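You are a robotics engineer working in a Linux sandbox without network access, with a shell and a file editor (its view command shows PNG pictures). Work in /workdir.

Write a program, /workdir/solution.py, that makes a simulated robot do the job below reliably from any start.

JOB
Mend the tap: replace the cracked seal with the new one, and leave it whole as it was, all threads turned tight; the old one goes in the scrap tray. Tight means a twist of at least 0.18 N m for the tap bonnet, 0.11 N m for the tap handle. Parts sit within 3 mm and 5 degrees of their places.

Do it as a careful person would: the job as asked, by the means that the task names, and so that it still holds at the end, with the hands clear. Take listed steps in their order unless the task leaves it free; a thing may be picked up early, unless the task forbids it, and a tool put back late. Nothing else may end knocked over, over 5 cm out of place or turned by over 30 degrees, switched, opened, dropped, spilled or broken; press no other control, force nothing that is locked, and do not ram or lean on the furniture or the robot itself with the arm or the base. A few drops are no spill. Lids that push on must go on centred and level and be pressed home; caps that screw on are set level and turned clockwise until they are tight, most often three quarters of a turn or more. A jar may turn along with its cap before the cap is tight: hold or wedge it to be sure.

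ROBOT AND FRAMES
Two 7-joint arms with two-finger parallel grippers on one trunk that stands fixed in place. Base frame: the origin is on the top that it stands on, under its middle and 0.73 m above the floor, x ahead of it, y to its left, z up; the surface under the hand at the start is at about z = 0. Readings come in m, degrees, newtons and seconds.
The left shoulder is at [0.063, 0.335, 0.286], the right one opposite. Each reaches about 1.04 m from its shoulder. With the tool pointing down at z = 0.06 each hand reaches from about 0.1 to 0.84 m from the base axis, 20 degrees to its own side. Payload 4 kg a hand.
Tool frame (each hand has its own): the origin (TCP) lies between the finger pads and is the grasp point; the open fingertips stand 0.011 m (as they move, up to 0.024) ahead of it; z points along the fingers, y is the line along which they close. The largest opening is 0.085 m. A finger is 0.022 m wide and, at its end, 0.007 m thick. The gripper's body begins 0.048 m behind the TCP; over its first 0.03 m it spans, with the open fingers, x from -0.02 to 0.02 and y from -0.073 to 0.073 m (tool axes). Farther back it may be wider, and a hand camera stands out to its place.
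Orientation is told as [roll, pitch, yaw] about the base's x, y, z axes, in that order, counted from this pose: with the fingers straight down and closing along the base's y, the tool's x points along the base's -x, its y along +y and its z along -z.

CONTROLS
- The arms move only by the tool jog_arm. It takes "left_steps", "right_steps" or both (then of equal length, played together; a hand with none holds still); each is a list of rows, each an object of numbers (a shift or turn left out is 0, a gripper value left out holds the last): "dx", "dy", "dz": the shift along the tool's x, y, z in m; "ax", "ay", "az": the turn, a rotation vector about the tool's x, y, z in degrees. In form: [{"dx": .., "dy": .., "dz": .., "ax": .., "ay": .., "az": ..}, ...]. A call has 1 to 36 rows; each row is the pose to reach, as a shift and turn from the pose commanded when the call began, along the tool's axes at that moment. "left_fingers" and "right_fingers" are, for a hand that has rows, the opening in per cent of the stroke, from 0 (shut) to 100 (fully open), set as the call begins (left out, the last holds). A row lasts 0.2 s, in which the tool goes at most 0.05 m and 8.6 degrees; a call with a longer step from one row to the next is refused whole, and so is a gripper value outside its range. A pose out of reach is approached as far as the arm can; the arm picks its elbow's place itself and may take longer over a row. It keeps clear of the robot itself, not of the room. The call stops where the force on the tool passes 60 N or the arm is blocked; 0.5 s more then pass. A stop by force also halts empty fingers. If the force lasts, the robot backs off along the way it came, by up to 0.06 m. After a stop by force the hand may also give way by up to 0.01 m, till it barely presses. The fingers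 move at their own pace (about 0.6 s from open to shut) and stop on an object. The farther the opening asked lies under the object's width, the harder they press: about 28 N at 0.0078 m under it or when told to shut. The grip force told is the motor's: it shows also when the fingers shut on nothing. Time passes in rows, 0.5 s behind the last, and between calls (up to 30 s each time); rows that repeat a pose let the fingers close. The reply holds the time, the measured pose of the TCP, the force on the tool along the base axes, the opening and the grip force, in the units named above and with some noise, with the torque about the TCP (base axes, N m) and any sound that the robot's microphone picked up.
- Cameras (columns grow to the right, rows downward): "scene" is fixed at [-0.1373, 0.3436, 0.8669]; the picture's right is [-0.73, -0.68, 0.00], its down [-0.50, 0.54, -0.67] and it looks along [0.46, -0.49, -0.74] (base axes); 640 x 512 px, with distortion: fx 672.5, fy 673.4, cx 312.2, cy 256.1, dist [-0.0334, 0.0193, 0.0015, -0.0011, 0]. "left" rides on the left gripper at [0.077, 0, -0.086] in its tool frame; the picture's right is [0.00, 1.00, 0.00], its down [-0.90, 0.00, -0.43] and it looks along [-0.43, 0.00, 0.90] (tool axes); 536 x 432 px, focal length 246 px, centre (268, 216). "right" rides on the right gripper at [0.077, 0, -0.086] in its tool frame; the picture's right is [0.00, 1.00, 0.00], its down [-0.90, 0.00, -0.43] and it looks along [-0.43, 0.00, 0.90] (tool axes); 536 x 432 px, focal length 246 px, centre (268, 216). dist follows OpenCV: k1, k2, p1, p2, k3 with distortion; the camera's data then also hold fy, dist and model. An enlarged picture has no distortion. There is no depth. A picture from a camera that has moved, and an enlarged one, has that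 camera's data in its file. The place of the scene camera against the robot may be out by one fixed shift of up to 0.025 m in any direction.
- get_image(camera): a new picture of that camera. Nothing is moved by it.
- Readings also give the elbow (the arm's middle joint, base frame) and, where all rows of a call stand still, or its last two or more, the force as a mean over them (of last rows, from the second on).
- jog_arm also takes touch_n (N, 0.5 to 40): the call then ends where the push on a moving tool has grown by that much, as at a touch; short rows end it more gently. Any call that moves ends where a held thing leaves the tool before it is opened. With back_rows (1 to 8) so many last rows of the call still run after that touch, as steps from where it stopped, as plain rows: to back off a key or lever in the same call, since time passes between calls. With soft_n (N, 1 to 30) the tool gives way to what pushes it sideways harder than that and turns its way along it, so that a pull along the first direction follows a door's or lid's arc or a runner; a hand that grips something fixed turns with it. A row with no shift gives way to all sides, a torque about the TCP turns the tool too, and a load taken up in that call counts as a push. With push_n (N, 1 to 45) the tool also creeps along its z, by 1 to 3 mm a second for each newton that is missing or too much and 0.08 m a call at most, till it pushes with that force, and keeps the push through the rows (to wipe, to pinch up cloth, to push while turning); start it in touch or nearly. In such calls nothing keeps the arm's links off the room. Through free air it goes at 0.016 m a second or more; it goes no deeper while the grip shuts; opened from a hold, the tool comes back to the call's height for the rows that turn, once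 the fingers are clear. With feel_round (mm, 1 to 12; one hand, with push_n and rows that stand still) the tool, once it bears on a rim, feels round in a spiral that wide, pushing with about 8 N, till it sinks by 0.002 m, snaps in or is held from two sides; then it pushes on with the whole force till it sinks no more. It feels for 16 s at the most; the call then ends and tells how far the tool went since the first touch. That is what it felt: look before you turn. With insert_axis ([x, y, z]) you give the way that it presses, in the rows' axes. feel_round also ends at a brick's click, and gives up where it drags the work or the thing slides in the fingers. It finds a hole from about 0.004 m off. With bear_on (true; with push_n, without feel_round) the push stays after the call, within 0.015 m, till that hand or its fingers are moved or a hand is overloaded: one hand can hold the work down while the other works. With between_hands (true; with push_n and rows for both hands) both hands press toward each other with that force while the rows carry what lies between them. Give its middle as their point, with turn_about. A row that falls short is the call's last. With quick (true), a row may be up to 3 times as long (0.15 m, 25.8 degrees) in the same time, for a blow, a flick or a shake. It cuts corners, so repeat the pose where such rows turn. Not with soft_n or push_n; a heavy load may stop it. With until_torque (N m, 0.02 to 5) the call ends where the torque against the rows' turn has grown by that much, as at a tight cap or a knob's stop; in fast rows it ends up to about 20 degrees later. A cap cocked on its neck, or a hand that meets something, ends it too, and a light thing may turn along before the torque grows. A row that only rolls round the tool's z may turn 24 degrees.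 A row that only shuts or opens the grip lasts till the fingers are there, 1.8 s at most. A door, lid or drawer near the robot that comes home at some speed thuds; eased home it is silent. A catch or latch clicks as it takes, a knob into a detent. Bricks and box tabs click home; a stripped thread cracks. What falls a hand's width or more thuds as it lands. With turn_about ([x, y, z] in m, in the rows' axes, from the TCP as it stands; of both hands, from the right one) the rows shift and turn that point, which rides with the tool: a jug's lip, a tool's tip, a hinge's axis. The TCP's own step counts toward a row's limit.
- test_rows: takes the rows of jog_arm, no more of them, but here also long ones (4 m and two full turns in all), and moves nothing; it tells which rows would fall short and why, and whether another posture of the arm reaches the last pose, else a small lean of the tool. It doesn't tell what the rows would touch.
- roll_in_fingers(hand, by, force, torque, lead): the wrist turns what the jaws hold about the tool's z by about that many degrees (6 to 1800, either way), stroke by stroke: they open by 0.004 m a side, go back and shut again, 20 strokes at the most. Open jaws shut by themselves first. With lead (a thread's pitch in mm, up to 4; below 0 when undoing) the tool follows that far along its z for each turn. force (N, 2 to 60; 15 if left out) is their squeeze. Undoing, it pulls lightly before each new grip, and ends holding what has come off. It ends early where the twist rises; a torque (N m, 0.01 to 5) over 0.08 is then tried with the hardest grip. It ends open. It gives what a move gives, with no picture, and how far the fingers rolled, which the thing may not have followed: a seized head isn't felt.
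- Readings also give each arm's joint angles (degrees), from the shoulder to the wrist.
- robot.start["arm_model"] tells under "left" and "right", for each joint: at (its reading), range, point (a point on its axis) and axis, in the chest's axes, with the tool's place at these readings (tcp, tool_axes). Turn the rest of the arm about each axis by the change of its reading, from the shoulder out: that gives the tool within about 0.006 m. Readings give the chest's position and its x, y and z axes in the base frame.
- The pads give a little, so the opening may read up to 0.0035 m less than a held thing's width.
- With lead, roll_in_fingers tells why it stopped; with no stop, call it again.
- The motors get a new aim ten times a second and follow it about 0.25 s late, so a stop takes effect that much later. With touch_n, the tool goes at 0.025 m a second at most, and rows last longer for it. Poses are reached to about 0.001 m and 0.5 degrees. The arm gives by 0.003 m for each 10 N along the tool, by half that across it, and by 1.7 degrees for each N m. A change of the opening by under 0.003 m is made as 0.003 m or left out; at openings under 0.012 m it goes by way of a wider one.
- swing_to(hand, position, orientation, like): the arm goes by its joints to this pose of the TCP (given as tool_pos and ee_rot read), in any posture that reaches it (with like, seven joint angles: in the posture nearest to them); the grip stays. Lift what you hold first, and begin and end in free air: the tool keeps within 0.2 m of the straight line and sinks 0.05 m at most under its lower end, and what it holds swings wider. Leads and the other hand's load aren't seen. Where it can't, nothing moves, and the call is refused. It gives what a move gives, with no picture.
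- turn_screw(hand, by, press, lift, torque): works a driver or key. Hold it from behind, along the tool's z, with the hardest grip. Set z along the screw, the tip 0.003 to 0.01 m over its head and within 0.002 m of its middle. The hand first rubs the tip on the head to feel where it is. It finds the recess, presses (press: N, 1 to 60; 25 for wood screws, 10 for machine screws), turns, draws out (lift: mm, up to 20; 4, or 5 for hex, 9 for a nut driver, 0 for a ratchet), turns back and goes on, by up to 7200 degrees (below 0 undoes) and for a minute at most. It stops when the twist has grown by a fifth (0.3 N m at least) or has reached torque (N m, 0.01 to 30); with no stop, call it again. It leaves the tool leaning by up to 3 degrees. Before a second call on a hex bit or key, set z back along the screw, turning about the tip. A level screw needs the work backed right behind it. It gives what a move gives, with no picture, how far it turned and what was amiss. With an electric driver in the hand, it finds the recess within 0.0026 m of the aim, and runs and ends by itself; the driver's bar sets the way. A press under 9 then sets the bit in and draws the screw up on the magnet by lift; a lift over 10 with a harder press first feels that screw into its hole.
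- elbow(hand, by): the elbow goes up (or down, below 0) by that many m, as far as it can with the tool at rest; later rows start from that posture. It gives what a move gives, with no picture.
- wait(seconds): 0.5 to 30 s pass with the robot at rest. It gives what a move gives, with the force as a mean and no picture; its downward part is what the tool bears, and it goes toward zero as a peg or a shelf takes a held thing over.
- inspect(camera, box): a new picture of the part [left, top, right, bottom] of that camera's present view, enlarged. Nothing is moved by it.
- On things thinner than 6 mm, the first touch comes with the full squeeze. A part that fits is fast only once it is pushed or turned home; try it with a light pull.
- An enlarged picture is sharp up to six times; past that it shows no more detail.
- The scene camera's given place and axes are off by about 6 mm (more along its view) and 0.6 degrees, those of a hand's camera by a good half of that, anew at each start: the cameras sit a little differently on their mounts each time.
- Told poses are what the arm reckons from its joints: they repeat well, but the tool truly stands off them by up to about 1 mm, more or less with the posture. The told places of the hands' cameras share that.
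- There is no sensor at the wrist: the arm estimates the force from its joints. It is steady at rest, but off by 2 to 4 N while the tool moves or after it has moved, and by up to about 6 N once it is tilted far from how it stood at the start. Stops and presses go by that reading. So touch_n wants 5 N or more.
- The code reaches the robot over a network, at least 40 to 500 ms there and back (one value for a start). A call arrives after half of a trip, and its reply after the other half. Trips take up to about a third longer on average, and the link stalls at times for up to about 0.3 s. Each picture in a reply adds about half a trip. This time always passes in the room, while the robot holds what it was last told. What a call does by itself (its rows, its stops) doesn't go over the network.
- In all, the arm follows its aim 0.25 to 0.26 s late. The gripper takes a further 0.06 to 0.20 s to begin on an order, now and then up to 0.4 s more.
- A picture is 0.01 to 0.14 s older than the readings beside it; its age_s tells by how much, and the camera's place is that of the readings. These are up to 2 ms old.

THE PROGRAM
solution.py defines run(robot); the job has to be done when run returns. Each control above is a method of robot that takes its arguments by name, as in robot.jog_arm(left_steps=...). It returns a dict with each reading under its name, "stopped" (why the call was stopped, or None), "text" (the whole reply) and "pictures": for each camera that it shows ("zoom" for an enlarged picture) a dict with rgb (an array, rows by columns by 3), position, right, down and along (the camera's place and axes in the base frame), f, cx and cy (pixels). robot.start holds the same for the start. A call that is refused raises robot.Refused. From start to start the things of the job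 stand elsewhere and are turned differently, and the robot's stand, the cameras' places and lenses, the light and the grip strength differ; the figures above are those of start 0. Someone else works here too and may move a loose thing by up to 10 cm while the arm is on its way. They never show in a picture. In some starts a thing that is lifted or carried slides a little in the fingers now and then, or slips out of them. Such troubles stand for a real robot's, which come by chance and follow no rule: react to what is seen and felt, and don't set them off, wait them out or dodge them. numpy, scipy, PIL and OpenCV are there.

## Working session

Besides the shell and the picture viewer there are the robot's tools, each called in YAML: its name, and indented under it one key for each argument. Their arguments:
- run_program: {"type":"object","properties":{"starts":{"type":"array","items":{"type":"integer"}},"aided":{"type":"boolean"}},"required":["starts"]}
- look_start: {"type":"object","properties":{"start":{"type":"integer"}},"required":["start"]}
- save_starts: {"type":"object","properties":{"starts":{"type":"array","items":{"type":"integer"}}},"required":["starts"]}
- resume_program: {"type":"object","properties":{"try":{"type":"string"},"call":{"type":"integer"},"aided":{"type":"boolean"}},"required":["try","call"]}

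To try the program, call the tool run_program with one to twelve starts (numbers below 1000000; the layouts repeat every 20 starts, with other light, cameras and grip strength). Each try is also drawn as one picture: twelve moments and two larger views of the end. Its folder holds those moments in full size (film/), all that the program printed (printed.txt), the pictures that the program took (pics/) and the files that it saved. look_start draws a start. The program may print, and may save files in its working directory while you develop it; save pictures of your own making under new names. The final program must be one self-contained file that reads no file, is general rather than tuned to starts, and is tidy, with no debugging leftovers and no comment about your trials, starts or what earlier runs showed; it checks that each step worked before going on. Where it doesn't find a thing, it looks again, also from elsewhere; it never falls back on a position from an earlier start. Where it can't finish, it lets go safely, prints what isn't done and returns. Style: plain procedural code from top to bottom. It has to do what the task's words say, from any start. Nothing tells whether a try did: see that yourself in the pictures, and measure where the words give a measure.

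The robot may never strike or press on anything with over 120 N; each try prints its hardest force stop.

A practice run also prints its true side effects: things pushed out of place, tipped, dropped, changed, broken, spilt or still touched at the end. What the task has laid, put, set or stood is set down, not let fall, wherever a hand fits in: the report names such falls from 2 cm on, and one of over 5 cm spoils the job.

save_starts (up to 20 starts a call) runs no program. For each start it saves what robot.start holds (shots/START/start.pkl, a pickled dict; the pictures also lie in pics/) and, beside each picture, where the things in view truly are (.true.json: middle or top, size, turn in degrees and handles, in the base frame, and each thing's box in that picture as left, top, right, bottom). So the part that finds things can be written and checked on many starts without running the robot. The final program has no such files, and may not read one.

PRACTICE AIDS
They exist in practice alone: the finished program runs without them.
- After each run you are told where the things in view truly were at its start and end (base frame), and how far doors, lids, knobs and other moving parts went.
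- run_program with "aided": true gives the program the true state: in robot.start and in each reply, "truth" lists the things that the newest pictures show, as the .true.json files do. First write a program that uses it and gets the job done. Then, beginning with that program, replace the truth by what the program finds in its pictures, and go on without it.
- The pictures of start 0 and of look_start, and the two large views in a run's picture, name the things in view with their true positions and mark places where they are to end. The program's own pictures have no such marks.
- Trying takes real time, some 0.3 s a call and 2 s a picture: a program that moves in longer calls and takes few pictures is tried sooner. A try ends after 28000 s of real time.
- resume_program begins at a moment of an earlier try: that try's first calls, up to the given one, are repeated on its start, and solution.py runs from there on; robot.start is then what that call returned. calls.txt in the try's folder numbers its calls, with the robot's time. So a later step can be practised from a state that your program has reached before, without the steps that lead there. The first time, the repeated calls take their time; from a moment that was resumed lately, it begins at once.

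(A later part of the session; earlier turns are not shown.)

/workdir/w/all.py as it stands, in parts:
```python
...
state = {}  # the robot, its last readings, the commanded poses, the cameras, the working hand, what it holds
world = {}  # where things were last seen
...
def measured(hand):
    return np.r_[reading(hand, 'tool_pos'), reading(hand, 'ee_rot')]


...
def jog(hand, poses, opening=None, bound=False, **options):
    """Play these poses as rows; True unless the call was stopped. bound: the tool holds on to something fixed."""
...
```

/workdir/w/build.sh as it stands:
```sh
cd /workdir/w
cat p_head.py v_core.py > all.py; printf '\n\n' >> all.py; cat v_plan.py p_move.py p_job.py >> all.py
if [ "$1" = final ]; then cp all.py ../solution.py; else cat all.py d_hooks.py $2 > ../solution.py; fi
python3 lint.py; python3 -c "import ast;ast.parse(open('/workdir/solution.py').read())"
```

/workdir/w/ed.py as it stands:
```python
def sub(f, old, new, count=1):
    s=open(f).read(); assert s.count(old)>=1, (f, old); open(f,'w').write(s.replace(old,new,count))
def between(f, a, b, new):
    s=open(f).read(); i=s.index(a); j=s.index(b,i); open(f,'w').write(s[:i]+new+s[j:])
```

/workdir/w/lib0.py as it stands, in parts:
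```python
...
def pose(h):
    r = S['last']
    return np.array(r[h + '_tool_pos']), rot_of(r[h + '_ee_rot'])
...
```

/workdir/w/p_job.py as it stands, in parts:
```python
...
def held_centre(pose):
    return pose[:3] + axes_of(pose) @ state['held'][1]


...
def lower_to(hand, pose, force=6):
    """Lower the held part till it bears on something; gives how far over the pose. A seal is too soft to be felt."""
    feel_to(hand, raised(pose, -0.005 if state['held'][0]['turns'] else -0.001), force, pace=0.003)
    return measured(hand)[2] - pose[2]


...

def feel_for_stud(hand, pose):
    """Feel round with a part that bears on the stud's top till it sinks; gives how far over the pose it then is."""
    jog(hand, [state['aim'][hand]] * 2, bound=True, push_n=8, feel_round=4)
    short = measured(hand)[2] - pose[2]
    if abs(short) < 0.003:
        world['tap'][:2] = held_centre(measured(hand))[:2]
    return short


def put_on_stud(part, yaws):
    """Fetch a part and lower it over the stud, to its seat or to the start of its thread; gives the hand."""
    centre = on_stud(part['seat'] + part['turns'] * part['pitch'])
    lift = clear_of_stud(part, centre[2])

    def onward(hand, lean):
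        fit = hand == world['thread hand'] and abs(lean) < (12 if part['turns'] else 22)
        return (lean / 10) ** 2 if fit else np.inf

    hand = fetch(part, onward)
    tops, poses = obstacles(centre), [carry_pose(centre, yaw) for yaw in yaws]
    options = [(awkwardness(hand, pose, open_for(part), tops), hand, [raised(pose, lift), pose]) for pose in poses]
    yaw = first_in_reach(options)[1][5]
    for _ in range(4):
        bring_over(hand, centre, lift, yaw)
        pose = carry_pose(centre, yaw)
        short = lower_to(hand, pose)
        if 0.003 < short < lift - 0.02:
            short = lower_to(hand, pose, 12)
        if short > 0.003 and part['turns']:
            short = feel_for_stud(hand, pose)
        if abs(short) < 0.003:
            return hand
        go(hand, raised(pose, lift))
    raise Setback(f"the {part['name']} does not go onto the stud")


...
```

```bash
cd /workdir/w && grep -h -E ' held ' ../runs/066_*/log.txt | awk '{n=$4; if($4=="cracked"||$4=="new"){m=$7}else{m=$6}; print n,m}' | sort | awk '{a[$1]=a[$1]" "$2} END{for(k in a)print k,a[k]}'; grep -n -B14 -A6 'since the first touch' ../runs/066_start163/log.txt | cut -c1-230
```

```text
new  0.78 0.78 0.79 0.79 0.79 0.80 0.80 0.80 0.80 0.81 0.82 0.83 0.86 0.87 0.87 0.88 0.88 0.89 0.89 0.89 0.90 0.92 0.93 0.95 0.96 0.98
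l  18
cracked  0.74 0.77 0.78 0.81 0.81 0.82 0.82 0.82 0.82 0.83 0.83 0.83 0.83 0.84 0.84 0.85 0.85 0.86 0.87 0.88 0.89 0.89 0.90 0.92
r  13
handle  0.67 0.70 0.72 0.72 0.72 0.72 0.73 0.74 0.74 0.75 0.75 0.75 0.75 0.76 0.77 0.77 0.77 0.77 0.77 0.78 0.78 0.78 0.78 0.78 0.78 0.78 0.79 0.79 0.79 0.79 0.79 0.79 0.80 0.80 0.81 0.81 0.82 0.82 0.82 0.82 0.83 0.84 0.84 0.84 0.86 0.90
bonnet  0.64 0.67 0.67 0.67 0.68 0.68 0.68 0.68 0.69 0.69 0.69 0.69 0.69 0.69 0.70 0.70 0.70 0.70 0.70 0.70 0.70 0.70 0.70 0.70 0.71 0.72 0.72 0.73 0.73 0.74 0.74 0.74 0.74 0.75 0.76 0.76 0.76 0.77 0.78 0.78 0.81
278- 514.2 #250 see handle match 0.89 [218.2, 216.0, 39.6] [0.0, 0.0, 1.0] moved [-0.2, -0.4, 0.0] err None 037_see_handle
279- 514.2 #251   jog r reach_rou 2 [218.0, 215.8, 114.3] [0.0, 0.2, 14.9] F [0.0, 1.1, 0.3] Tz -0.05 w 43.6 0.2 el 0.45  
280- 515.7 #252   jog r feel_to 11 [218.6, 215.8, 63.6] [0.0, 0.2, 14.9] F [0.9, 0.4, 0.4] Tz 0.11 w 43.6 0.1 el 0.43  
281- 518.5 #253 see handle match 0.84 [218.3, 216.1, 39.7] [0.0, 0.0, 1.0] moved [0.1, 0.1, 0.1] err None 038_see_handle
282- 518.5 #254   jog r reach_rou 2 [218.6, 215.8, 63.9] [0.0, 0.2, 14.9] F [0.9, 0.4, 0.4] Tz 0.11 w 43.6 0.0 el 0.43  
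283- 520.0 #255   jog r feel_to 1 [218.6, 215.8, 63.9] [0.0, 0.2, 14.9] F [0.8, 0.3, 0.3] Tz 0.11 w 43.6 0.1 el 0.43  
284- 520.9 #256   jog r set_finge 1 [218.6, 215.9, 64.1] [0.0, 0.2, 15.4] F [0.4, 0.5, 0.0] Tz 0.14 w 30.4 26.0 el 0.43  
285- 522.0 #257   jog r feel_to 8 [218.1, 216.1, 103.8] [-0.1, 0.2, 15.4] F [0.8, -0.6, -2.3] Tz -0.19 w 30.4 25.6 el 0.45  
286- 524.3 #258 held handle match 0.79 [0.5, 0.1, 23.9] [0.2, -0.1] was [0.1, 0.0, 24.4] [-0.1, 0.0] err None 039_held_handle
287- 524.3 #259 plan right [321.0, 130.0, 185.0] [0.0, 0.2, 10.0] cost 0.1
288- 524.3 #260   jog r travel 9 [321.3, 130.5, 202.7] [0.1, 0.0, 10.4] F [0.9, -0.9, -1.1] Tz 0.08 w 30.4 25.4 el 0.5  
289- 527.6 #261 held handle match 0.81 [0.7, -0.1, 24.0] [-0.1, -0.1] was [0.5, 0.0, 23.9] [0.2, -0.1] err None 040_held_handle
290- 527.6 #262   jog r bring_ove 2 [321.2, 130.6, 202.9] [0.1, 0.0, 9.9] F [1.0, -2.2, -1.5] Tz 0.01 w 30.4 25.8 el 0.5  
291- 529.0 #263   jog r feel_to 8 [320.9, 130.4, 190.0] [0.0, 0.2, 9.9] F [0.4, -1.9, 1.6] Tz 0.13 w 30.4 25.7 el 0.5 stopped in row 7 (right hand): the force on the tool changed by as much as was asked; the commanded pose now lie
292: 531.0 #264   jog r feel_for_ 2 [320.0, 129.6, 185.1] [0.9, -0.9, 10.2] F [3.0, 9.7, 5.5] Tz 0.08 w 30.4 25.5 el 0.51  ['the right tool went since the first touch: [-0.0001, -0.0002, -0.0005]']
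293- 548.7 #264 screw_on ['right']
294- 548.7 #265   jog r screw_on 17 [320.5, 130.0, 184.4] [1.0, 1.4, -109.5] F [5.9, 8.0, 15.6] Tz 0.03 w 30.4 25.1 el 0.58  
295- 552.8 #266   jog r set_finge 1 [320.6, 130.1, 184.3] [1.0, 1.4, -109.6] F [1.0, -0.5, 1.8] Tz 0.0 w 43.2 0.1 el 0.58  
296- 554.3 #267   jog r screw_on 2 [317.2, 123.7, 174.1] [0.8, 0.9, -109.7] F [0.1, -0.6, 0.6] Tz 0.1 w 43.2 0.1 el 0.58  
297- 555.4 #268   jog r screw_on 2 [319.1, 131.2, 185.6] [-0.5, -0.1, -110.1] F [1.8, -2.8, 0.7] Tz -0.05 w 43.2 0.0 el 0.58  
298- 556.5 #269   jog r stroke 8 [319.5, 130.1, 184.9] [0.1, 0.2, 10.1] F [0.9, -1.2, 1.4] Tz 0.07 w 43.2 0.1 el 0.5  
```

```bash
cd /workdir/w && sed -n 291,302p ../runs/066_start163/log.txt; sed -n 262,270p ../runs/066_start163/calls.txt | cut -c1-420; grep -h -A4 'feel_for_' ../runs/0[3-6]*/log.txt | cut -c1-230 | head -90
```

```text
 529.0 #263   jog r feel_to 8 [320.9, 130.4, 190.0] [0.0, 0.2, 9.9] F [0.4, -1.9, 1.6] Tz 0.13 w 30.4 25.7 el 0.5 stopped in row 7 (right hand): the force on the tool changed by as much as was asked; the commanded pose now lies on the row's line, as far along as the tool got 
 531.0 #264   jog r feel_for_ 2 [320.0, 129.6, 185.1] [0.9, -0.9, 10.2] F [3.0, 9.7, 5.5] Tz 0.08 w 30.4 25.5 el 0.51  ['the right tool went since the first touch: [-0.0001, -0.0002, -0.0005]']
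 548.7 #264 screw_on ['right']
 548.7 #265   jog r screw_on 17 [320.5, 130.0, 184.4] [1.0, 1.4, -109.5] F [5.9, 8.0, 15.6] Tz 0.03 w 30.4 25.1 el 0.58  
 552.8 #266   jog r set_finge 1 [320.6, 130.1, 184.3] [1.0, 1.4, -109.6] F [1.0, -0.5, 1.8] Tz 0.0 w 43.2 0.1 el 0.58  
 554.3 #267   jog r screw_on 2 [317.2, 123.7, 174.1] [0.8, 0.9, -109.7] F [0.1, -0.6, 0.6] Tz 0.1 w 43.2 0.1 el 0.58  
 555.4 #268   jog r screw_on 2 [319.1, 131.2, 185.6] [-0.5, -0.1, -110.1] F [1.8, -2.8, 0.7] Tz -0.05 w 43.2 0.0 el 0.58  
 556.5 #269   jog r stroke 8 [319.5, 130.1, 184.9] [0.1, 0.2, 10.1] F [0.9, -1.2, 1.4] Tz 0.07 w 43.2 0.1 el 0.5  
 559.6 #270   jog r set_finge 1 [319.8, 129.9, 185.3] [0.0, 0.2, 10.0] F [0.7, -1.8, 1.7] Tz 0.06 w 30.0 25.7 el 0.5  
 560.7 #271   jog r stroke 8 [320.7, 130.4, 185.1] [-0.1, 0.4, -110.4] F [3.9, -0.9, 1.2] Tz -0.09 w 30.0 26.2 el 0.63  
 563.2 #272   jog r stroke 8 [320.4, 130.7, 185.1] [0.1, 0.0, 10.2] F [-0.9, -0.1, 0.9] Tz -0.04 w 44.0 0.0 el 0.57  
 566.4 #273   jog r set_finge 1 [320.5, 129.9, 185.0] [0.0, 0.1, 10.0] F [-0.7, -1.1, 1.4] Tz -0.04 w 30.4 25.7 el 0.57  
262 529.0 s jog_arm
263 531.0 s jog_arm
264 548.7 s jog_arm
265 552.8 s jog_arm
266 554.3 s jog_arm
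267 555.4 s jog_arm
268 556.5 s jog_arm
269 559.6 s jog_arm
270 560.7 s jog_arm
 581.5 #334   jog l feel_for_ 2 [120.1, -21.3, 186.2] [0.0, 0.4, 90.1] F [-0.1, -1.0, 1.1] Tz 0.18 w 30.1 25.1 el 0.68 stopped in row 2 (left hand): it sank and bears again, or is held from two sides; the commanded pose is now the
 586.7 #334 screw_on ['left']
 586.7 #335   jog l screw_on 17 [119.6, -20.2, 185.8] [-0.3, -0.5, -30.0] F [-0.7, 5.2, -0.6] Tz 0.09 w 30.1 24.7 el 0.69  
 590.8 #336   jog l set_finge 1 [119.7, -20.2, 185.8] [-0.4, -0.5, -30.4] F [0.2, -0.2, -1.6] Tz 0.03 w 43.1 0.0 el 0.69  
 592.2 #337   jog l screw_on 2 [120.2, -22.1, 185.3] [-0.2, -0.1, -29.9] F [0.0, -0.3, -1.5] Tz -0.02 w 43.1 0.1 el 0.69  
--
 644.9 #302   jog r feel_for_ 2 [169.7, 29.6, 186.1] [0.2, -0.6, 30.2] F [-0.8, 1.6, -0.9] Tz 0.05 w 30.4 32.0 el 0.68 stopped in row 2 (right hand): it sank and bears again, or is held from two sides; the commanded pose is now th
 651.9 #302 screw_on ['right']
 651.9 #303   jog r screw_on 17 [169.9, 30.0, 185.6] [0.2, -0.4, -90.1] F [1.4, 3.3, -2.7] Tz 0.04 w 30.4 31.9 el 0.66  
 656.1 #304   jog r set_finge 1 [168.9, 29.2, 185.2] [0.2, -0.4, -90.1] F [0.3, 2.0, -0.7] Tz -0.03 w 44.0 0.0 el 0.66  
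 657.4 #305   jog r screw_on 2 [169.0, 29.1, 185.2] [-0.1, 0.0, -90.1] F [0.6, -0.4, 0.3] Tz -0.02 w 44.0 0.0 el 0.66  
--
 549.2 #310   jog r feel_for_ 2 [219.0, 178.9, 185.7] [-0.2, 0.4, 29.8] F [-1.5, -0.1, -0.6] Tz 0.08 w 30.4 44.9 el 0.51 stopped in row 2 (right hand): it sank and bears again, or is held from two sides; the commanded pose is now 
 554.8 #310 screw_on ['right']
 554.8 #311   jog r screw_on 17 [219.7, 180.5, 185.0] [0.1, -0.1, -90.1] F [3.5, 9.5, 0.1] Tz 0.08 w 30.4 44.8 el 0.58  
 558.8 #312   jog r set_finge 1 [219.7, 180.5, 185.0] [0.1, -0.1, -90.4] F [0.7, 2.8, 2.3] Tz 0.05 w 44.1 0.1 el 0.58  
 560.2 #313   jog r screw_on 2 [218.8, 178.6, 185.3] [0.1, -0.1, -89.9] F [0.3, 2.5, 2.3] Tz 0.05 w 44.1 0.0 el 0.58  
--
 752.2 #367   jog r feel_for_ 2 [277.5, 77.7, 184.8] [2.9, -0.5, 19.8] F [-5.5, 11.5, 4.6] Tz -0.18 w 30.0 25.6 el 0.62  ['the right tool went since the first touch: [0.0063, -0.0026, -0.0027]']
 769.7 #367 screw_on ['right']
 769.7 #368   jog r screw_on 17 [272.5, 73.6, 184.2] [-1.0, -2.0, -99.9] F [-9.9, 2.3, 9.8] Tz 0.17 w 30.4 26.2 el 0.65  
 773.9 #369   jog r set_finge 1 [272.0, 74.1, 184.1] [-0.8, -2.1, -99.7] F [0.8, 0.7, 0.0] Tz 0.1 w 43.6 0.0 el 0.65  
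 775.7 #370   jog r screw_on 2 [278.5, 78.6, 182.0] [1.2, 0.1, -100.1] F [-11.3, 4.2, 3.8] Tz -0.01 w 46.0 6.2 el 0.65  
--
1112.9 #556   jog r feel_for_ 2 [271.2, 79.9, 204.9] [0.3, 0.3, 20.0] F [-0.1, 0.9, 0.2] Tz 0.08 w 30.4 25.6 el 0.62 stopped in row 2 (right hand): it sank and bears again, or is held from two sides; the commanded pose is now the 
1117.6 #556 screw_on ['right']
1117.6 #557   jog r screw_on 17 [269.9, 78.5, 204.5] [0.2, 0.1, -100.2] F [1.5, 5.1, -0.3] Tz 0.1 w 30.4 26.1 el 0.66  
1121.8 #558   jog r set_finge 1 [269.4, 77.9, 204.0] [0.2, 0.1, -100.2] F [-1.1, 2.7, 0.1] Tz 0.12 w 43.6 0.0 el 0.66  
1123.1 #559   jog r screw_on 2 [269.6, 79.3, 185.0] [0.2, 0.1, -100.2] F [-0.9, 0.9, 0.7] Tz 0.23 w 43.6 0.1 el 0.65  
--
 593.5 #285   jog r feel_for_ 2 [319.9, 79.5, 111.8] [0.0, -0.9, -20.6] F [-0.2, -1.7, 9.9] Tz 0.03 w 33.6 34.9 el 0.56  ['the right tool went since the first touch: [0.0001, 0.0, -0.0019]']
 610.9 #285 screw_on ['right']
 610.9 #286   jog r screw_on 17 [320.7, 79.5, 111.0] [-0.2, -1.3, -140.8] F [-3.2, -2.8, 13.3] Tz 0.13 w 33.6 34.4 el 0.61  
 615.1 #287   jog r set_finge 1 [320.7, 79.5, 110.9] [-0.2, -1.3, -140.8] F [-0.4, 0.3, 2.0] Tz 0.12 w 47.1 0.1 el 0.61  
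 616.6 #288   jog r screw_on 2 [320.9, 78.8, 103.6] [-0.4, -0.1, -140.8] F [0.6, 1.2, 1.5] Tz 0.04 w 47.1 0.0 el 0.61  
--
 566.3 #313   jog r feel_for_ 2 [170.1, 29.9, 185.7] [0.2, -0.3, 30.1] F [2.7, 0.1, 1.6] Tz 0.06 w 30.0 28.5 el 0.51 stopped in row 2 (right hand): it sank and bears again, or is held from two sides; the commanded pose is now the 
 571.1 #313 screw_on ['right']
 571.1 #314   jog r screw_on 17 [170.3, 30.1, 185.3] [0.2, 0.1, -90.3] F [3.2, 3.2, -0.8] Tz 0.01 w 30.0 28.9 el 0.63  
 575.1 #315   jog r set_finge 1 [169.7, 30.0, 185.1] [0.1, 0.0, -90.0] F [1.8, 0.1, 0.2] Tz -0.07 w 44.0 0.1 el 0.63  
 576.1 #316   jog r screw_on 2 [169.7, 30.0, 185.0] [0.1, 0.0, -90.0] F [1.7, 0.2, 0.2] Tz -0.07 w 44.0 0.0 el 0.63  
--
 531.0 #264   jog r feel_for_ 2 [320.0, 129.6, 185.1] [0.9, -0.9, 10.2] F [3.0, 9.7, 5.5] Tz 0.08 w 30.4 25.5 el 0.51  ['the right tool went since the first touch: [-0.0001, -0.0002, -0.0005]']
 548.7 #264 screw_on ['right']
 548.7 #265   jog r screw_on 17 [320.5, 130.0, 184.4] [1.0, 1.4, -109.5] F [5.9, 8.0, 15.6] Tz 0.03 w 30.4 25.1 el 0.58  
 552.8 #266   jog r set_finge 1 [320.6, 130.1, 184.3] [1.0, 1.4, -109.6] F [1.0, -0.5, 1.8] Tz 0.0 w 43.2 0.1 el 0.58  
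 554.3 #267   jog r screw_on 2 [317.2, 123.7, 174.1] [0.8, 0.9, -109.7] F [0.1, -0.6, 0.6] Tz 0.1 w 43.2 0.1 el 0.58  
```

```bash
cd /workdir/w && python3 - <<'E'
from ed import *
between('p_job.py','def feel_for_stud(','def put_on_stud','''def feel_for_stud(hand, pose):
    """Feel round with a part that has met the stud's top, unless it only brushed it; True if it sinks to the pose."""
    if abs(lower_to(hand, pose)) < 0.003:
        return True
    in_vain = jog(hand, [state['aim'][hand]] * 2, bound=True, push_n=8, feel_round=4)
    if in_vain or abs(measured(hand)[2] - pose[2]) > 0.003:
        return False
    world['tap'][:2] = held_centre(measured(hand))[:2]
    return True


''')
sub('p_job.py','''        if short > 0.003 and part['turns']:
            short = feel_for_stud(hand, pose)
        if abs(short) < 0.003:
''','''        if abs(short) < 0.003 or short > 0 and part['turns'] and feel_for_stud(hand, pose):
''')
E
sh build.sh; grep -h -B4 'feel_for_' ../runs/0[3-6]*/log.txt | cut -c1-200 | grep -v plan
```

```text
undefined set() unused {None} long [] lines 1611
 573.1 #330   jog l travel 19 [122.4, -18.2, 203.4] [0.0, -0.5, 89.6] F [0.8, 0.6, -2.1] Tz 0.15 w 30.1 25.0 el 0.69  
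 578.5 #331 held handle match 0.81 [0.4, 1.2, 24.5] [-0.4, 0.2] was [0.2, 0.0, 24.6] [-0.4, 0.2] err None 004_held_handle
 578.5 #332   jog l bring_ove 2 [122.4, -18.2, 203.1] [0.0, -0.5, 90.0] F [0.6, 0.5, -2.2] Tz 0.18 w 30.1 25.1 el 0.69  
 579.8 #333   jog l feel_to 8 [122.1, -18.1, 192.6] [0.0, -0.5, 90.1] F [-0.4, 0.8, -0.3] Tz 0.2 w 30.1 24.7 el 0.68 stopped in row 6 (left hand): the force on the tool changed by as much as was asked
 581.5 #334   jog l feel_for_ 2 [120.1, -21.3, 186.2] [0.0, 0.4, 90.1] F [-0.1, -1.0, 1.1] Tz 0.18 w 30.1 25.1 el 0.68 stopped in row 2 (left hand): it sank and bears again, or is held from two sides;
--
 636.8 #298   jog r travel 11 [170.1, 29.3, 203.9] [0.2, -0.1, 30.1] F [0.3, -0.8, -1.9] Tz 0.05 w 30.4 32.1 el 0.68  
 640.9 #299 held handle match 0.81 [0.6, 0.3, 25.6] [-0.4, -0.3] was [-0.1, 0.0, 25.7] [-0.0, -0.3] err None 088_held_handle
 640.9 #300   jog r bring_ove 2 [170.5, 29.8, 204.1] [0.2, -0.5, 30.1] F [0.7, 0.3, -3.1] Tz 0.04 w 30.4 32.3 el 0.68  
 642.7 #301   jog r feel_to 8 [170.2, 29.5, 190.8] [0.3, -0.6, 30.1] F [1.3, -0.1, -0.8] Tz -0.03 w 30.4 32.1 el 0.68 stopped in row 7 (right hand): the force on the tool changed by as much as was ask
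 644.9 #302   jog r feel_for_ 2 [169.7, 29.6, 186.1] [0.2, -0.6, 30.2] F [-0.8, 1.6, -0.9] Tz 0.05 w 30.4 32.0 el 0.68 stopped in row 2 (right hand): it sank and bears again, or is held from two sides
--
 542.6 #306   jog r travel 11 [220.4, 179.8, 202.4] [0.2, -0.2, 29.9] F [-2.2, 1.1, 0.5] Tz 0.18 w 30.4 45.1 el 0.51  
 546.0 #307 held handle match 0.78 [0.1, 0.5, 24.1] [-0.4, -0.1] was [0.1, 0.0, 24.0] [-0.2, -0.1] err None 043_held_handle
 546.0 #308   jog r bring_ove 2 [220.1, 179.7, 202.4] [0.2, -0.2, 29.9] F [-2.1, 0.8, 0.7] Tz 0.19 w 30.4 45.1 el 0.51  
 547.2 #309   jog r feel_to 8 [219.6, 179.0, 190.2] [0.2, 0.0, 29.9] F [-2.3, -1.4, -0.3] Tz -0.17 w 30.4 44.9 el 0.51 stopped in row 7 (right hand): the force on the tool changed by as much as was as
 549.2 #310   jog r feel_for_ 2 [219.0, 178.9, 185.7] [-0.2, 0.4, 29.8] F [-1.5, -0.1, -0.6] Tz 0.08 w 30.4 44.9 el 0.51 stopped in row 2 (right hand): it sank and bears again, or is held from two sid
--
 746.7 #363   jog r bring_ove 2 [270.3, 80.2, 204.6] [-0.1, -0.2, 20.1] F [0.4, 1.4, -1.5] Tz 0.09 w 30.0 25.8 el 0.62  
 748.4 #364 held handle match 0.78 [0.5, 0.2, 26.1] [-0.5, -0.1] was [0.7, 0.0, 25.7] [-0.4, -0.0] err None 108_held_handle
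 748.4 #365   jog r bring_ove 2 [270.2, 80.3, 205.1] [0.1, -0.6, 20.1] F [0.7, 1.5, -1.0] Tz -0.07 w 30.0 25.3 el 0.63  
 750.1 #366   jog r feel_to 8 [270.9, 80.5, 190.9] [0.2, -0.7, 20.2] F [-0.7, 0.4, -0.6] Tz -0.15 w 30.0 26.0 el 0.62 stopped in row 7 (right hand): the force on the tool changed by as much as was ask
 752.2 #367   jog r feel_for_ 2 [277.5, 77.7, 184.8] [2.9, -0.5, 19.8] F [-5.5, 11.5, 4.6] Tz -0.18 w 30.0 25.6 el 0.62  ['the right tool went since the first touch: [0.0063, -0.0026, -0.0027]']
--
1107.7 #552   jog r bring_ove 2 [272.7, 81.3, 221.3] [-0.2, -0.2, 19.9] F [0.4, 1.6, -2.1] Tz 0.07 w 30.4 25.8 el 0.62  
1109.3 #553 held handle match 0.83 [1.7, 0.0, 42.6] [0.1, 0.5] was [1.7, 0.0, 43.0] [-0.0, 0.6] err None 196_held_handle
1109.3 #554   jog r bring_ove 2 [273.2, 81.7, 221.0] [-0.2, -0.2, 19.9] F [-0.1, 1.6, -2.1] Tz 0.1 w 30.4 25.6 el 0.62  
1111.0 #555   jog r feel_to 8 [273.6, 81.8, 211.4] [-0.2, -0.3, 19.9] F [-0.3, 0.6, 1.3] Tz 0.11 w 30.4 26.0 el 0.62 stopped in row 6 (right hand): the force on the tool changed by as much as was aske
1112.9 #556   jog r feel_for_ 2 [271.2, 79.9, 204.9] [0.3, 0.3, 20.0] F [-0.1, 0.9, 0.2] Tz 0.08 w 30.4 25.6 el 0.62 stopped in row 2 (right hand): it sank and bears again, or is held from two sides; 
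--
 585.6 #281 held bonnet match 0.71 [-0.3, 0.1, 15.5] [-1.2, -0.2] was [-0.6, 0.0, 16.4] [-1.1, 0.1] err None 093_held_bonnet
 585.6 #282   jog r bring_ove 2 [320.2, 79.5, 165.6] [-0.2, -1.2, -19.9] F [0.8, 0.3, 1.1] Tz 0.03 w 33.6 34.7 el 0.57  
 587.1 #283   jog r feel_to 21 [319.8, 79.6, 113.8] [-0.2, -1.4, -19.9] F [0.0, 1.6, 2.3] Tz -0.04 w 33.6 34.8 el 0.55 stopped in row 20 (right hand): the force on the tool changed by as much as was a
 591.9 #284   jog r feel_to 4 [319.8, 79.5, 113.8] [0.0, -1.1, -19.9] F [-0.2, 1.6, 3.4] Tz -0.02 w 33.6 34.8 el 0.56 stopped in row 4 (right hand): the force on the tool changed by as much as was ask
 593.5 #285   jog r feel_for_ 2 [319.9, 79.5, 111.8] [0.0, -0.9, -20.6] F [-0.2, -1.7, 9.9] Tz 0.03 w 33.6 34.9 el 0.56  ['the right tool went since the first touch: [0.0001, 0.0, -0.0019]']
--
 560.0 #309   jog r travel 10 [170.9, 30.3, 202.7] [0.1, 0.3, 30.0] F [0.7, -0.7, -0.7] Tz -0.04 w 30.0 29.0 el 0.51  
 563.2 #310 held handle match 0.81 [0.4, -0.4, 24.5] [-0.1, 0.2] was [0.6, 0.0, 24.2] [0.1, 0.3] err None 041_held_handle
 563.2 #311   jog r bring_ove 2 [170.9, 30.1, 203.1] [0.3, -0.1, 30.0] F [1.1, -0.9, -1.2] Tz 0.0 w 30.0 29.0 el 0.51  
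 564.4 #312   jog r feel_to 8 [170.1, 30.5, 189.8] [0.2, 0.0, 30.0] F [1.4, -1.4, 0.5] Tz -0.12 w 30.0 28.5 el 0.5 stopped in row 6 (right hand): the force on the tool changed by as much as was asked;
 566.3 #313   jog r feel_for_ 2 [170.1, 29.9, 185.7] [0.2, -0.3, 30.1] F [2.7, 0.1, 1.6] Tz 0.06 w 30.0 28.5 el 0.51 stopped in row 2 (right hand): it sank and bears again, or is held from two sides; 
--
 524.3 #260   jog r travel 9 [321.3, 130.5, 202.7] [0.1, 0.0, 10.4] F [0.9, -0.9, -1.1] Tz 0.08 w 30.4 25.4 el 0.5  
 527.6 #261 held handle match 0.81 [0.7, -0.1, 24.0] [-0.1, -0.1] was [0.5, 0.0, 23.9] [0.2, -0.1] err None 040_held_handle
 527.6 #262   jog r bring_ove 2 [321.2, 130.6, 202.9] [0.1, 0.0, 9.9] F [1.0, -2.2, -1.5] Tz 0.01 w 30.4 25.8 el 0.5  
 529.0 #263   jog r feel_to 8 [320.9, 130.4, 190.0] [0.0, 0.2, 9.9] F [0.4, -1.9, 1.6] Tz 0.13 w 30.4 25.7 el 0.5 stopped in row 7 (right hand): the force on the tool changed by as much as was asked; 
 531.0 #264   jog r feel_for_ 2 [320.0, 129.6, 185.1] [0.9, -0.9, 10.2] F [3.0, 9.7, 5.5] Tz 0.08 w 30.4 25.5 el 0.51  ['the right tool went since the first touch: [-0.0001, -0.0002, -0.0005]']
```

```bash
cd /workdir/w && f=$(grep -l '593.5 #285   jog r feel_for_' ../runs/0[3-6]*/log.txt); echo $f; grep -n -E 'stud|>>>|tap ' $f | cut -c1-180; grep -B32 -A22 '593.5 #285' $f | cut -c1-190; f=$(grep -l '752.2 #367   jog r feel_for_' ../runs/0[3-6]*/log.txt); echo $f
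```

```text
../runs/064_start155/log.txt
40:  72.6 #38 tap right [321.1, 78.4] -0.1 015_tap_right
184: 364.4 #166 put_on_stud ['new seal']
195: 389.2 #175 >>> Setback: the new seal is not where it should be.
243: 435.9 #199 put_on_stud ['new seal']
259: 463.6 #213 >>> Setback: the new seal has slipped out of the fingers.
266: 476.8 #218 stud new seal match 0.00 over seat [0.0, 0.0, 0.0] err None 059_stud_new_seal
309: 522.3 #242 put_on_stud ['new seal']
335: 565.0 #266 stud new seal match 0.78 over seat [0.1, 0.3, 0.9] err None 089_stud_new_seal
338: 565.0 #267 put_on_stud ['bonnet']
448: 760.5 #374 stud bonnet match 0.80 over seat [0.0, -1.3, -1.5] err None 094_stud_bonnet
451: 760.5 #375 put_on_stud ['handle']
539: 933.7 #460 stud handle match 0.82 over seat [-0.0, -0.4, -0.4] err None 099_stud_handle
540: 933.7 #460 >>> The tap is mended.
545: 946.0 #463 tap [320.4, 79.4, -1.6]
 547.9 #257   jog r travel 19 [314.2, 78.0, 166.0] [0.4, -20.6, -0.4] F [0.3, 1.7, 2.5] Tz -0.06 w 18.8 7.6 el 0.6  
 553.4 #258 held new seal match 0.71 [2.8, 0.2, 21.0] [-20.5, 0.1] was [2.6, 0.0, 22.3] [-20.3, -0.4] err None 087_held_new_seal
 553.4 #259   jog r bring_ove 2 [315.1, 78.9, 165.3] [0.2, -21.0, -0.4] F [0.4, 3.1, 1.4] Tz -0.16 w 18.8 7.8 el 0.6  
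 554.9 #260 held new seal match 0.72 [2.6, 0.1, 21.6] [-19.7, -0.6] was [2.8, 0.0, 21.0] [-20.5, 0.1] err None 088_held_new_seal
 554.9 #261   jog r bring_ove 2 [315.1, 79.0, 165.6] [0.1, -20.2, 0.1] F [-0.9, 1.6, 1.0] Tz -0.05 w 18.8 8.0 el 0.6  
 556.5 #262   jog r feel_to 18 [315.3, 79.9, 113.2] [0.1, -20.2, 0.1] F [0.0, 2.0, 6.2] Tz -0.13 w 20.3 14.2 el 0.58  
 560.9 #263   jog r set_finge 1 [315.3, 79.8, 113.1] [0.1, -20.2, 0.1] F [0.6, 2.9, 1.4] Tz -0.15 w 34.0 0.0 el 0.58  
 562.7 #263 check_seated ['right', 'new seal']
 562.7 #264   jog r check_sea 3 [315.2, 79.1, 166.4] [0.1, -20.2, 0.1] F [0.3, 3.4, 1.5] Tz -0.27 w 34.0 0.0 el 0.6  
 564.0 #265   jog r check_sea 1 [315.1, 79.1, 166.0] [0.1, -20.2, 0.1] F [0.2, 3.4, 1.5] Tz -0.25 w 34.0 0.1 el 0.6  
 565.0 #266 stud new seal match 0.78 over seat [0.1, 0.3, 0.9] err None 089_stud_new_seal
 565.0 #266 STEP ['bonnet']
 565.0 #267 plan right [320.0, 79.0, 106.0] [0.0, 0.0, -20.0] cost 4.6
 565.0 #267 put_on_stud ['bonnet']
 565.0 #267 pick_up ['bonnet']
 565.0 #268 plan right [166.0, 80.0, 28.0] [0.0, 0.0, -15.0] cost 0.2
 565.0 #269   jog r travel 11 [165.6, 80.1, 77.8] [0.0, 0.0, -15.2] F [1.3, 0.5, 2.5] Tz 0.02 w 46.7 0.0 el 0.57  
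 570.3 #270 see bonnet match 0.76 [166.4, 80.1, 11.5] [0.01, 0.0, 1.0] moved [-0.0, 0.2, 0.0] err None 090_see_bonnet
 570.3 #271   jog r reach_rou 2 [166.3, 80.9, 78.0] [0.0, 0.0, -15.2] F [0.8, 1.3, 2.7] Tz 0.02 w 46.7 0.0 el 0.57  
 572.0 #272   jog r feel_to 11 [166.5, 79.9, 27.1] [0.0, 0.0, -15.2] F [-0.6, 1.3, 1.9] Tz 0.06 w 46.7 0.1 el 0.54  
 574.9 #273 see bonnet match 0.70 [166.3, 80.3, 11.5] [0.01, 0.0, 1.0] moved [-0.0, 0.1, 0.0] err None 091_see_bonnet
 574.9 #274   jog r reach_rou 2 [166.6, 80.0, 27.5] [0.0, 0.0, -15.2] F [-0.6, 1.2, 2.1] Tz 0.07 w 46.7 0.0 el 0.54  
 576.5 #275   jog r feel_to 1 [166.6, 80.0, 27.5] [0.0, 0.0, -15.2] F [-0.5, 1.6, 1.9] Tz 0.07 w 46.7 0.1 el 0.54  
 577.5 #276   jog r set_finge 1 [165.9, 81.0, 27.5] [0.0, 0.0, -14.7] F [0.6, 1.3, 1.9] Tz 0.01 w 33.6 35.1 el 0.54  
 578.8 #277   jog r feel_to 9 [166.4, 80.8, 68.2] [0.0, 0.0, -14.7] F [0.4, 1.6, -0.4] Tz 0.08 w 33.6 34.5 el 0.56  
 581.4 #278 held bonnet match 0.70 [-0.6, 0.2, 16.4] [-1.1, 0.1] was [-0.6, -0.0, 16.0] [-0.5, 0.2] err None 092_held_bonnet
 581.4 #279 plan right [319.0, 80.0, 110.0] [0.0, -1.1, -20.0] cost 1.1
 581.4 #280   jog r travel 11 [319.2, 80.5, 166.8] [-0.2, -0.9, -19.9] F [-0.5, 1.7, 1.1] Tz 0.06 w 33.6 34.4 el 0.57  
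 585.6 #281 held bonnet match 0.71 [-0.3, 0.1, 15.5] [-1.2, -0.2] was [-0.6, 0.0, 16.4] [-1.1, 0.1] err None 093_held_bonnet
 585.6 #282   jog r bring_ove 2 [320.2, 79.5, 165.6] [-0.2, -1.2, -19.9] F [0.8, 0.3, 1.1] Tz 0.03 w 33.6 34.7 el 0.57  
 587.1 #283   jog r feel_to 21 [319.8, 79.6, 113.8] [-0.2, -1.4, -19.9] F [0.0, 1.6, 2.3] Tz -0.04 w 33.6 34.8 el 0.55 stopped in row 20 (right hand): the force on the tool changed by as muc
 591.9 #284   jog r feel_to 4 [319.8, 79.5, 113.8] [0.0, -1.1, -19.9] F [-0.2, 1.6, 3.4] Tz -0.02 w 33.6 34.8 el 0.56 stopped in row 4 (right hand): the force on the tool changed by as much 
 593.5 #285   jog r feel_for_ 2 [319.9, 79.5, 111.8] [0.0, -0.9, -20.6] F [-0.2, -1.7, 9.9] Tz 0.03 w 33.6 34.9 el 0.56  ['the right tool went since the first touch: [0.0001, 0.0, -0.0019]']
 610.9 #285 screw_on ['right']
 610.9 #286   jog r screw_on 17 [320.7, 79.5, 111.0] [-0.2, -1.3, -140.8] F [-3.2, -2.8, 13.3] Tz 0.13 w 33.6 34.4 el 0.61  
 615.1 #287   jog r set_finge 1 [320.7, 79.5, 110.9] [-0.2, -1.3, -140.8] F [-0.4, 0.3, 2.0] Tz 0.12 w 47.1 0.1 el 0.61  
 616.6 #288   jog r screw_on 2 [320.9, 78.8, 103.6] [-0.4, -0.1, -140.8] F [0.6, 1.2, 1.5] Tz 0.04 w 47.1 0.0 el 0.61  
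 617.8 #289   jog r screw_on 2 [320.7, 80.1, 109.2] [0.3, -0.2, -140.3] F [-0.1, 0.0, 1.2] Tz 0.01 w 47.1 0.1 el 0.61  
 618.9 #290   jog r stroke 8 [320.6, 79.6, 109.6] [0.2, 0.1, -20.1] F [0.1, 0.6, 0.7] Tz 0.13 w 47.1 0.0 el 0.47  
 621.7 #291   jog r set_finge 1 [320.1, 79.5, 110.0] [0.0, 0.0, -20.2] F [0.3, -0.1, 1.3] Tz 0.15 w 34.0 35.0 el 0.47  
 623.0 #292   jog r stroke 8 [320.3, 79.5, 109.6] [-0.1, 0.1, -140.4] F [0.8, -1.4, 1.4] Tz 0.02 w 34.0 34.9 el 0.63  
 625.6 #293   jog r stroke 8 [320.1, 80.0, 109.3] [0.2, 0.0, -19.9] F [0.8, 1.9, 1.0] Tz 0.07 w 47.1 0.1 el 0.56  
 628.8 #294   jog r set_finge 1 [320.1, 79.5, 109.3] [-0.3, -0.2, -19.8] F [0.5, -0.1, 0.5] Tz 0.09 w 34.0 34.3 el 0.56  
 630.1 #295   jog r stroke 8 [320.2, 79.2, 109.0] [-0.1, 0.1, -140.4] F [0.0, -1.6, 2.0] Tz 0.09 w 34.0 34.6 el 0.62  
 632.6 #296   jog r stroke 8 [320.6, 79.8, 109.3] [0.1, -0.2, -20.0] F [0.9, 0.0, 2.2] Tz -0.05 w 47.1 0.0 el 0.53  
 635.6 #297   jog r set_finge 1 [320.2, 79.5, 109.4] [-0.1, -0.3, -20.1] F [-0.1, -1.1, 2.8] Tz -0.02 w 34.0 34.7 el 0.53  
 637.0 #298   jog r stroke 8 [320.3, 79.5, 109.1] [-0.1, 0.1, -140.2] F [-1.0, -0.9, 3.8] Tz 0.15 w 34.0 34.5 el 0.62  
 640.0 #299   jog r stroke 8 [321.0, 80.2, 108.5] [0.0, -0.3, -19.8] F [-0.9, 1.6, 1.8] Tz 0.05 w 47.1 0.0 el 0.53  
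 642.8 #300   jog r set_finge 1 [320.2, 79.3, 108.0] [-0.2, -0.3, -19.9] F [-0.4, -2.0, 1.7] Tz 0.08 w 34.0 34.6 el 0.53  
 643.9 #301   jog r stroke 8 [320.2, 79.1, 107.8] [-0.1, 0.1, -140.4] F [0.0, -0.5, 1.7] Tz 0.05 w 34.0 34.7 el 0.62  
 646.4 #302   jog r stroke 8 [320.4, 79.3, 108.1] [0.2, -0.4, -20.0] F [-1.2, 0.7, 2.1] Tz 0.03 w 47.1 0.0 el 0.58  
 649.4 #303   jog r set_finge 1 [320.1, 79.2, 108.0] [0.0, -0.3, -20.3] F [-1.3, -0.5, 2.5] Tz 0.03 w 34.0 34.7 el 0.57  
 650.5 #304   jog r stroke 8 [320.3, 79.3, 107.7] [-0.1, 0.2, -140.4] F [-0.4, -1.5, 3.4] Tz -0.09 w 34.0 34.8 el 0.61  
 653.1 #305   jog r stroke 8 [320.6, 79.6, 107.1] [0.1, -0.1, -19.8] F [1.2, 0.4, 0.4] Tz 0.16 w 47.1 0.0 el 0.55  
 656.1 #306   jog r set_finge 1 [320.2, 79.4, 108.0] [0.0, -0.2, -19.9] F [0.7, 0.6, 5.1] Tz 0.18 w 34.0 34.2 el 0.55  
../runs/064_start153/log.txt
```

```bash
cd /workdir/w && python3 - <<'E'
from ed import *
between('p_job.py','    in_vain = jog(','def put_on_stud','''    found = not jog(hand, [state['aim'][hand]] * 2, bound=True, push_n=8, feel_round=4)
    state['aim'][hand] = measured(hand)
    is_down = abs(measured(hand)[2] - pose[2]) < 0.003
    if found and is_down:
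        world['tap'][:2] = held_centre(measured(hand))[:2]
    return is_down


''')
E
sh build.sh; sed -n '/^def feel_for_stud/,/^def twist_at/p' p_job.py
```

```text
undefined set() unused {None} long [] lines 1612
def feel_for_stud(hand, pose):
    """Feel round with a part that has met the stud's top, unless it only brushed it; True if it sinks to the pose."""
    if abs(lower_to(hand, pose)) < 0.003:
        return True
    found = not jog(hand, [state['aim'][hand]] * 2, bound=True, push_n=8, feel_round=4)
    state['aim'][hand] = measured(hand)
    is_down = abs(measured(hand)[2] - pose[2]) < 0.003
    if found and is_down:
        world['tap'][:2] = held_centre(measured(hand))[:2]
    return is_down


def put_on_stud(part, yaws):
    """Fetch a part and lower it over the stud, to its seat or to the start of its thread; gives the hand."""
    centre = on_stud(part['seat'] + part['turns'] * part['pitch'])
    lift = clear_of_stud(part, centre[2])

    def onward(hand, lean):
        fit = hand == world['thread hand'] and abs(lean) < (12 if part['turns'] else 22)
        return (lean / 10) ** 2 if fit else np.inf

    hand = fetch(part, onward)
    tops, poses = obstacles(centre), [carry_pose(centre, yaw) for yaw in yaws]
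    options = [(awkwardness(hand, pose, open_for(part), tops), hand, [raised(pose, lift), pose]) for pose in poses]
    yaw = first_in_reach(options)[1][5]
    for _ in range(4):
        bring_over(hand, centre, lift, yaw)
        pose = carry_pose(centre, yaw)
        short = lower_to(hand, pose)
        if 0.003 < short < lift - 0.02:
            short = lower_to(hand, pose, 12)
        if abs(short) < 0.003 or short > 0 and part['turns'] and feel_for_stud(hand, pose):
            return hand
        go(hand, raised(pose, lift))
    raise Setback(f"the {part['name']} does not go onto the stud")


def twist_at_rest(hand):
```

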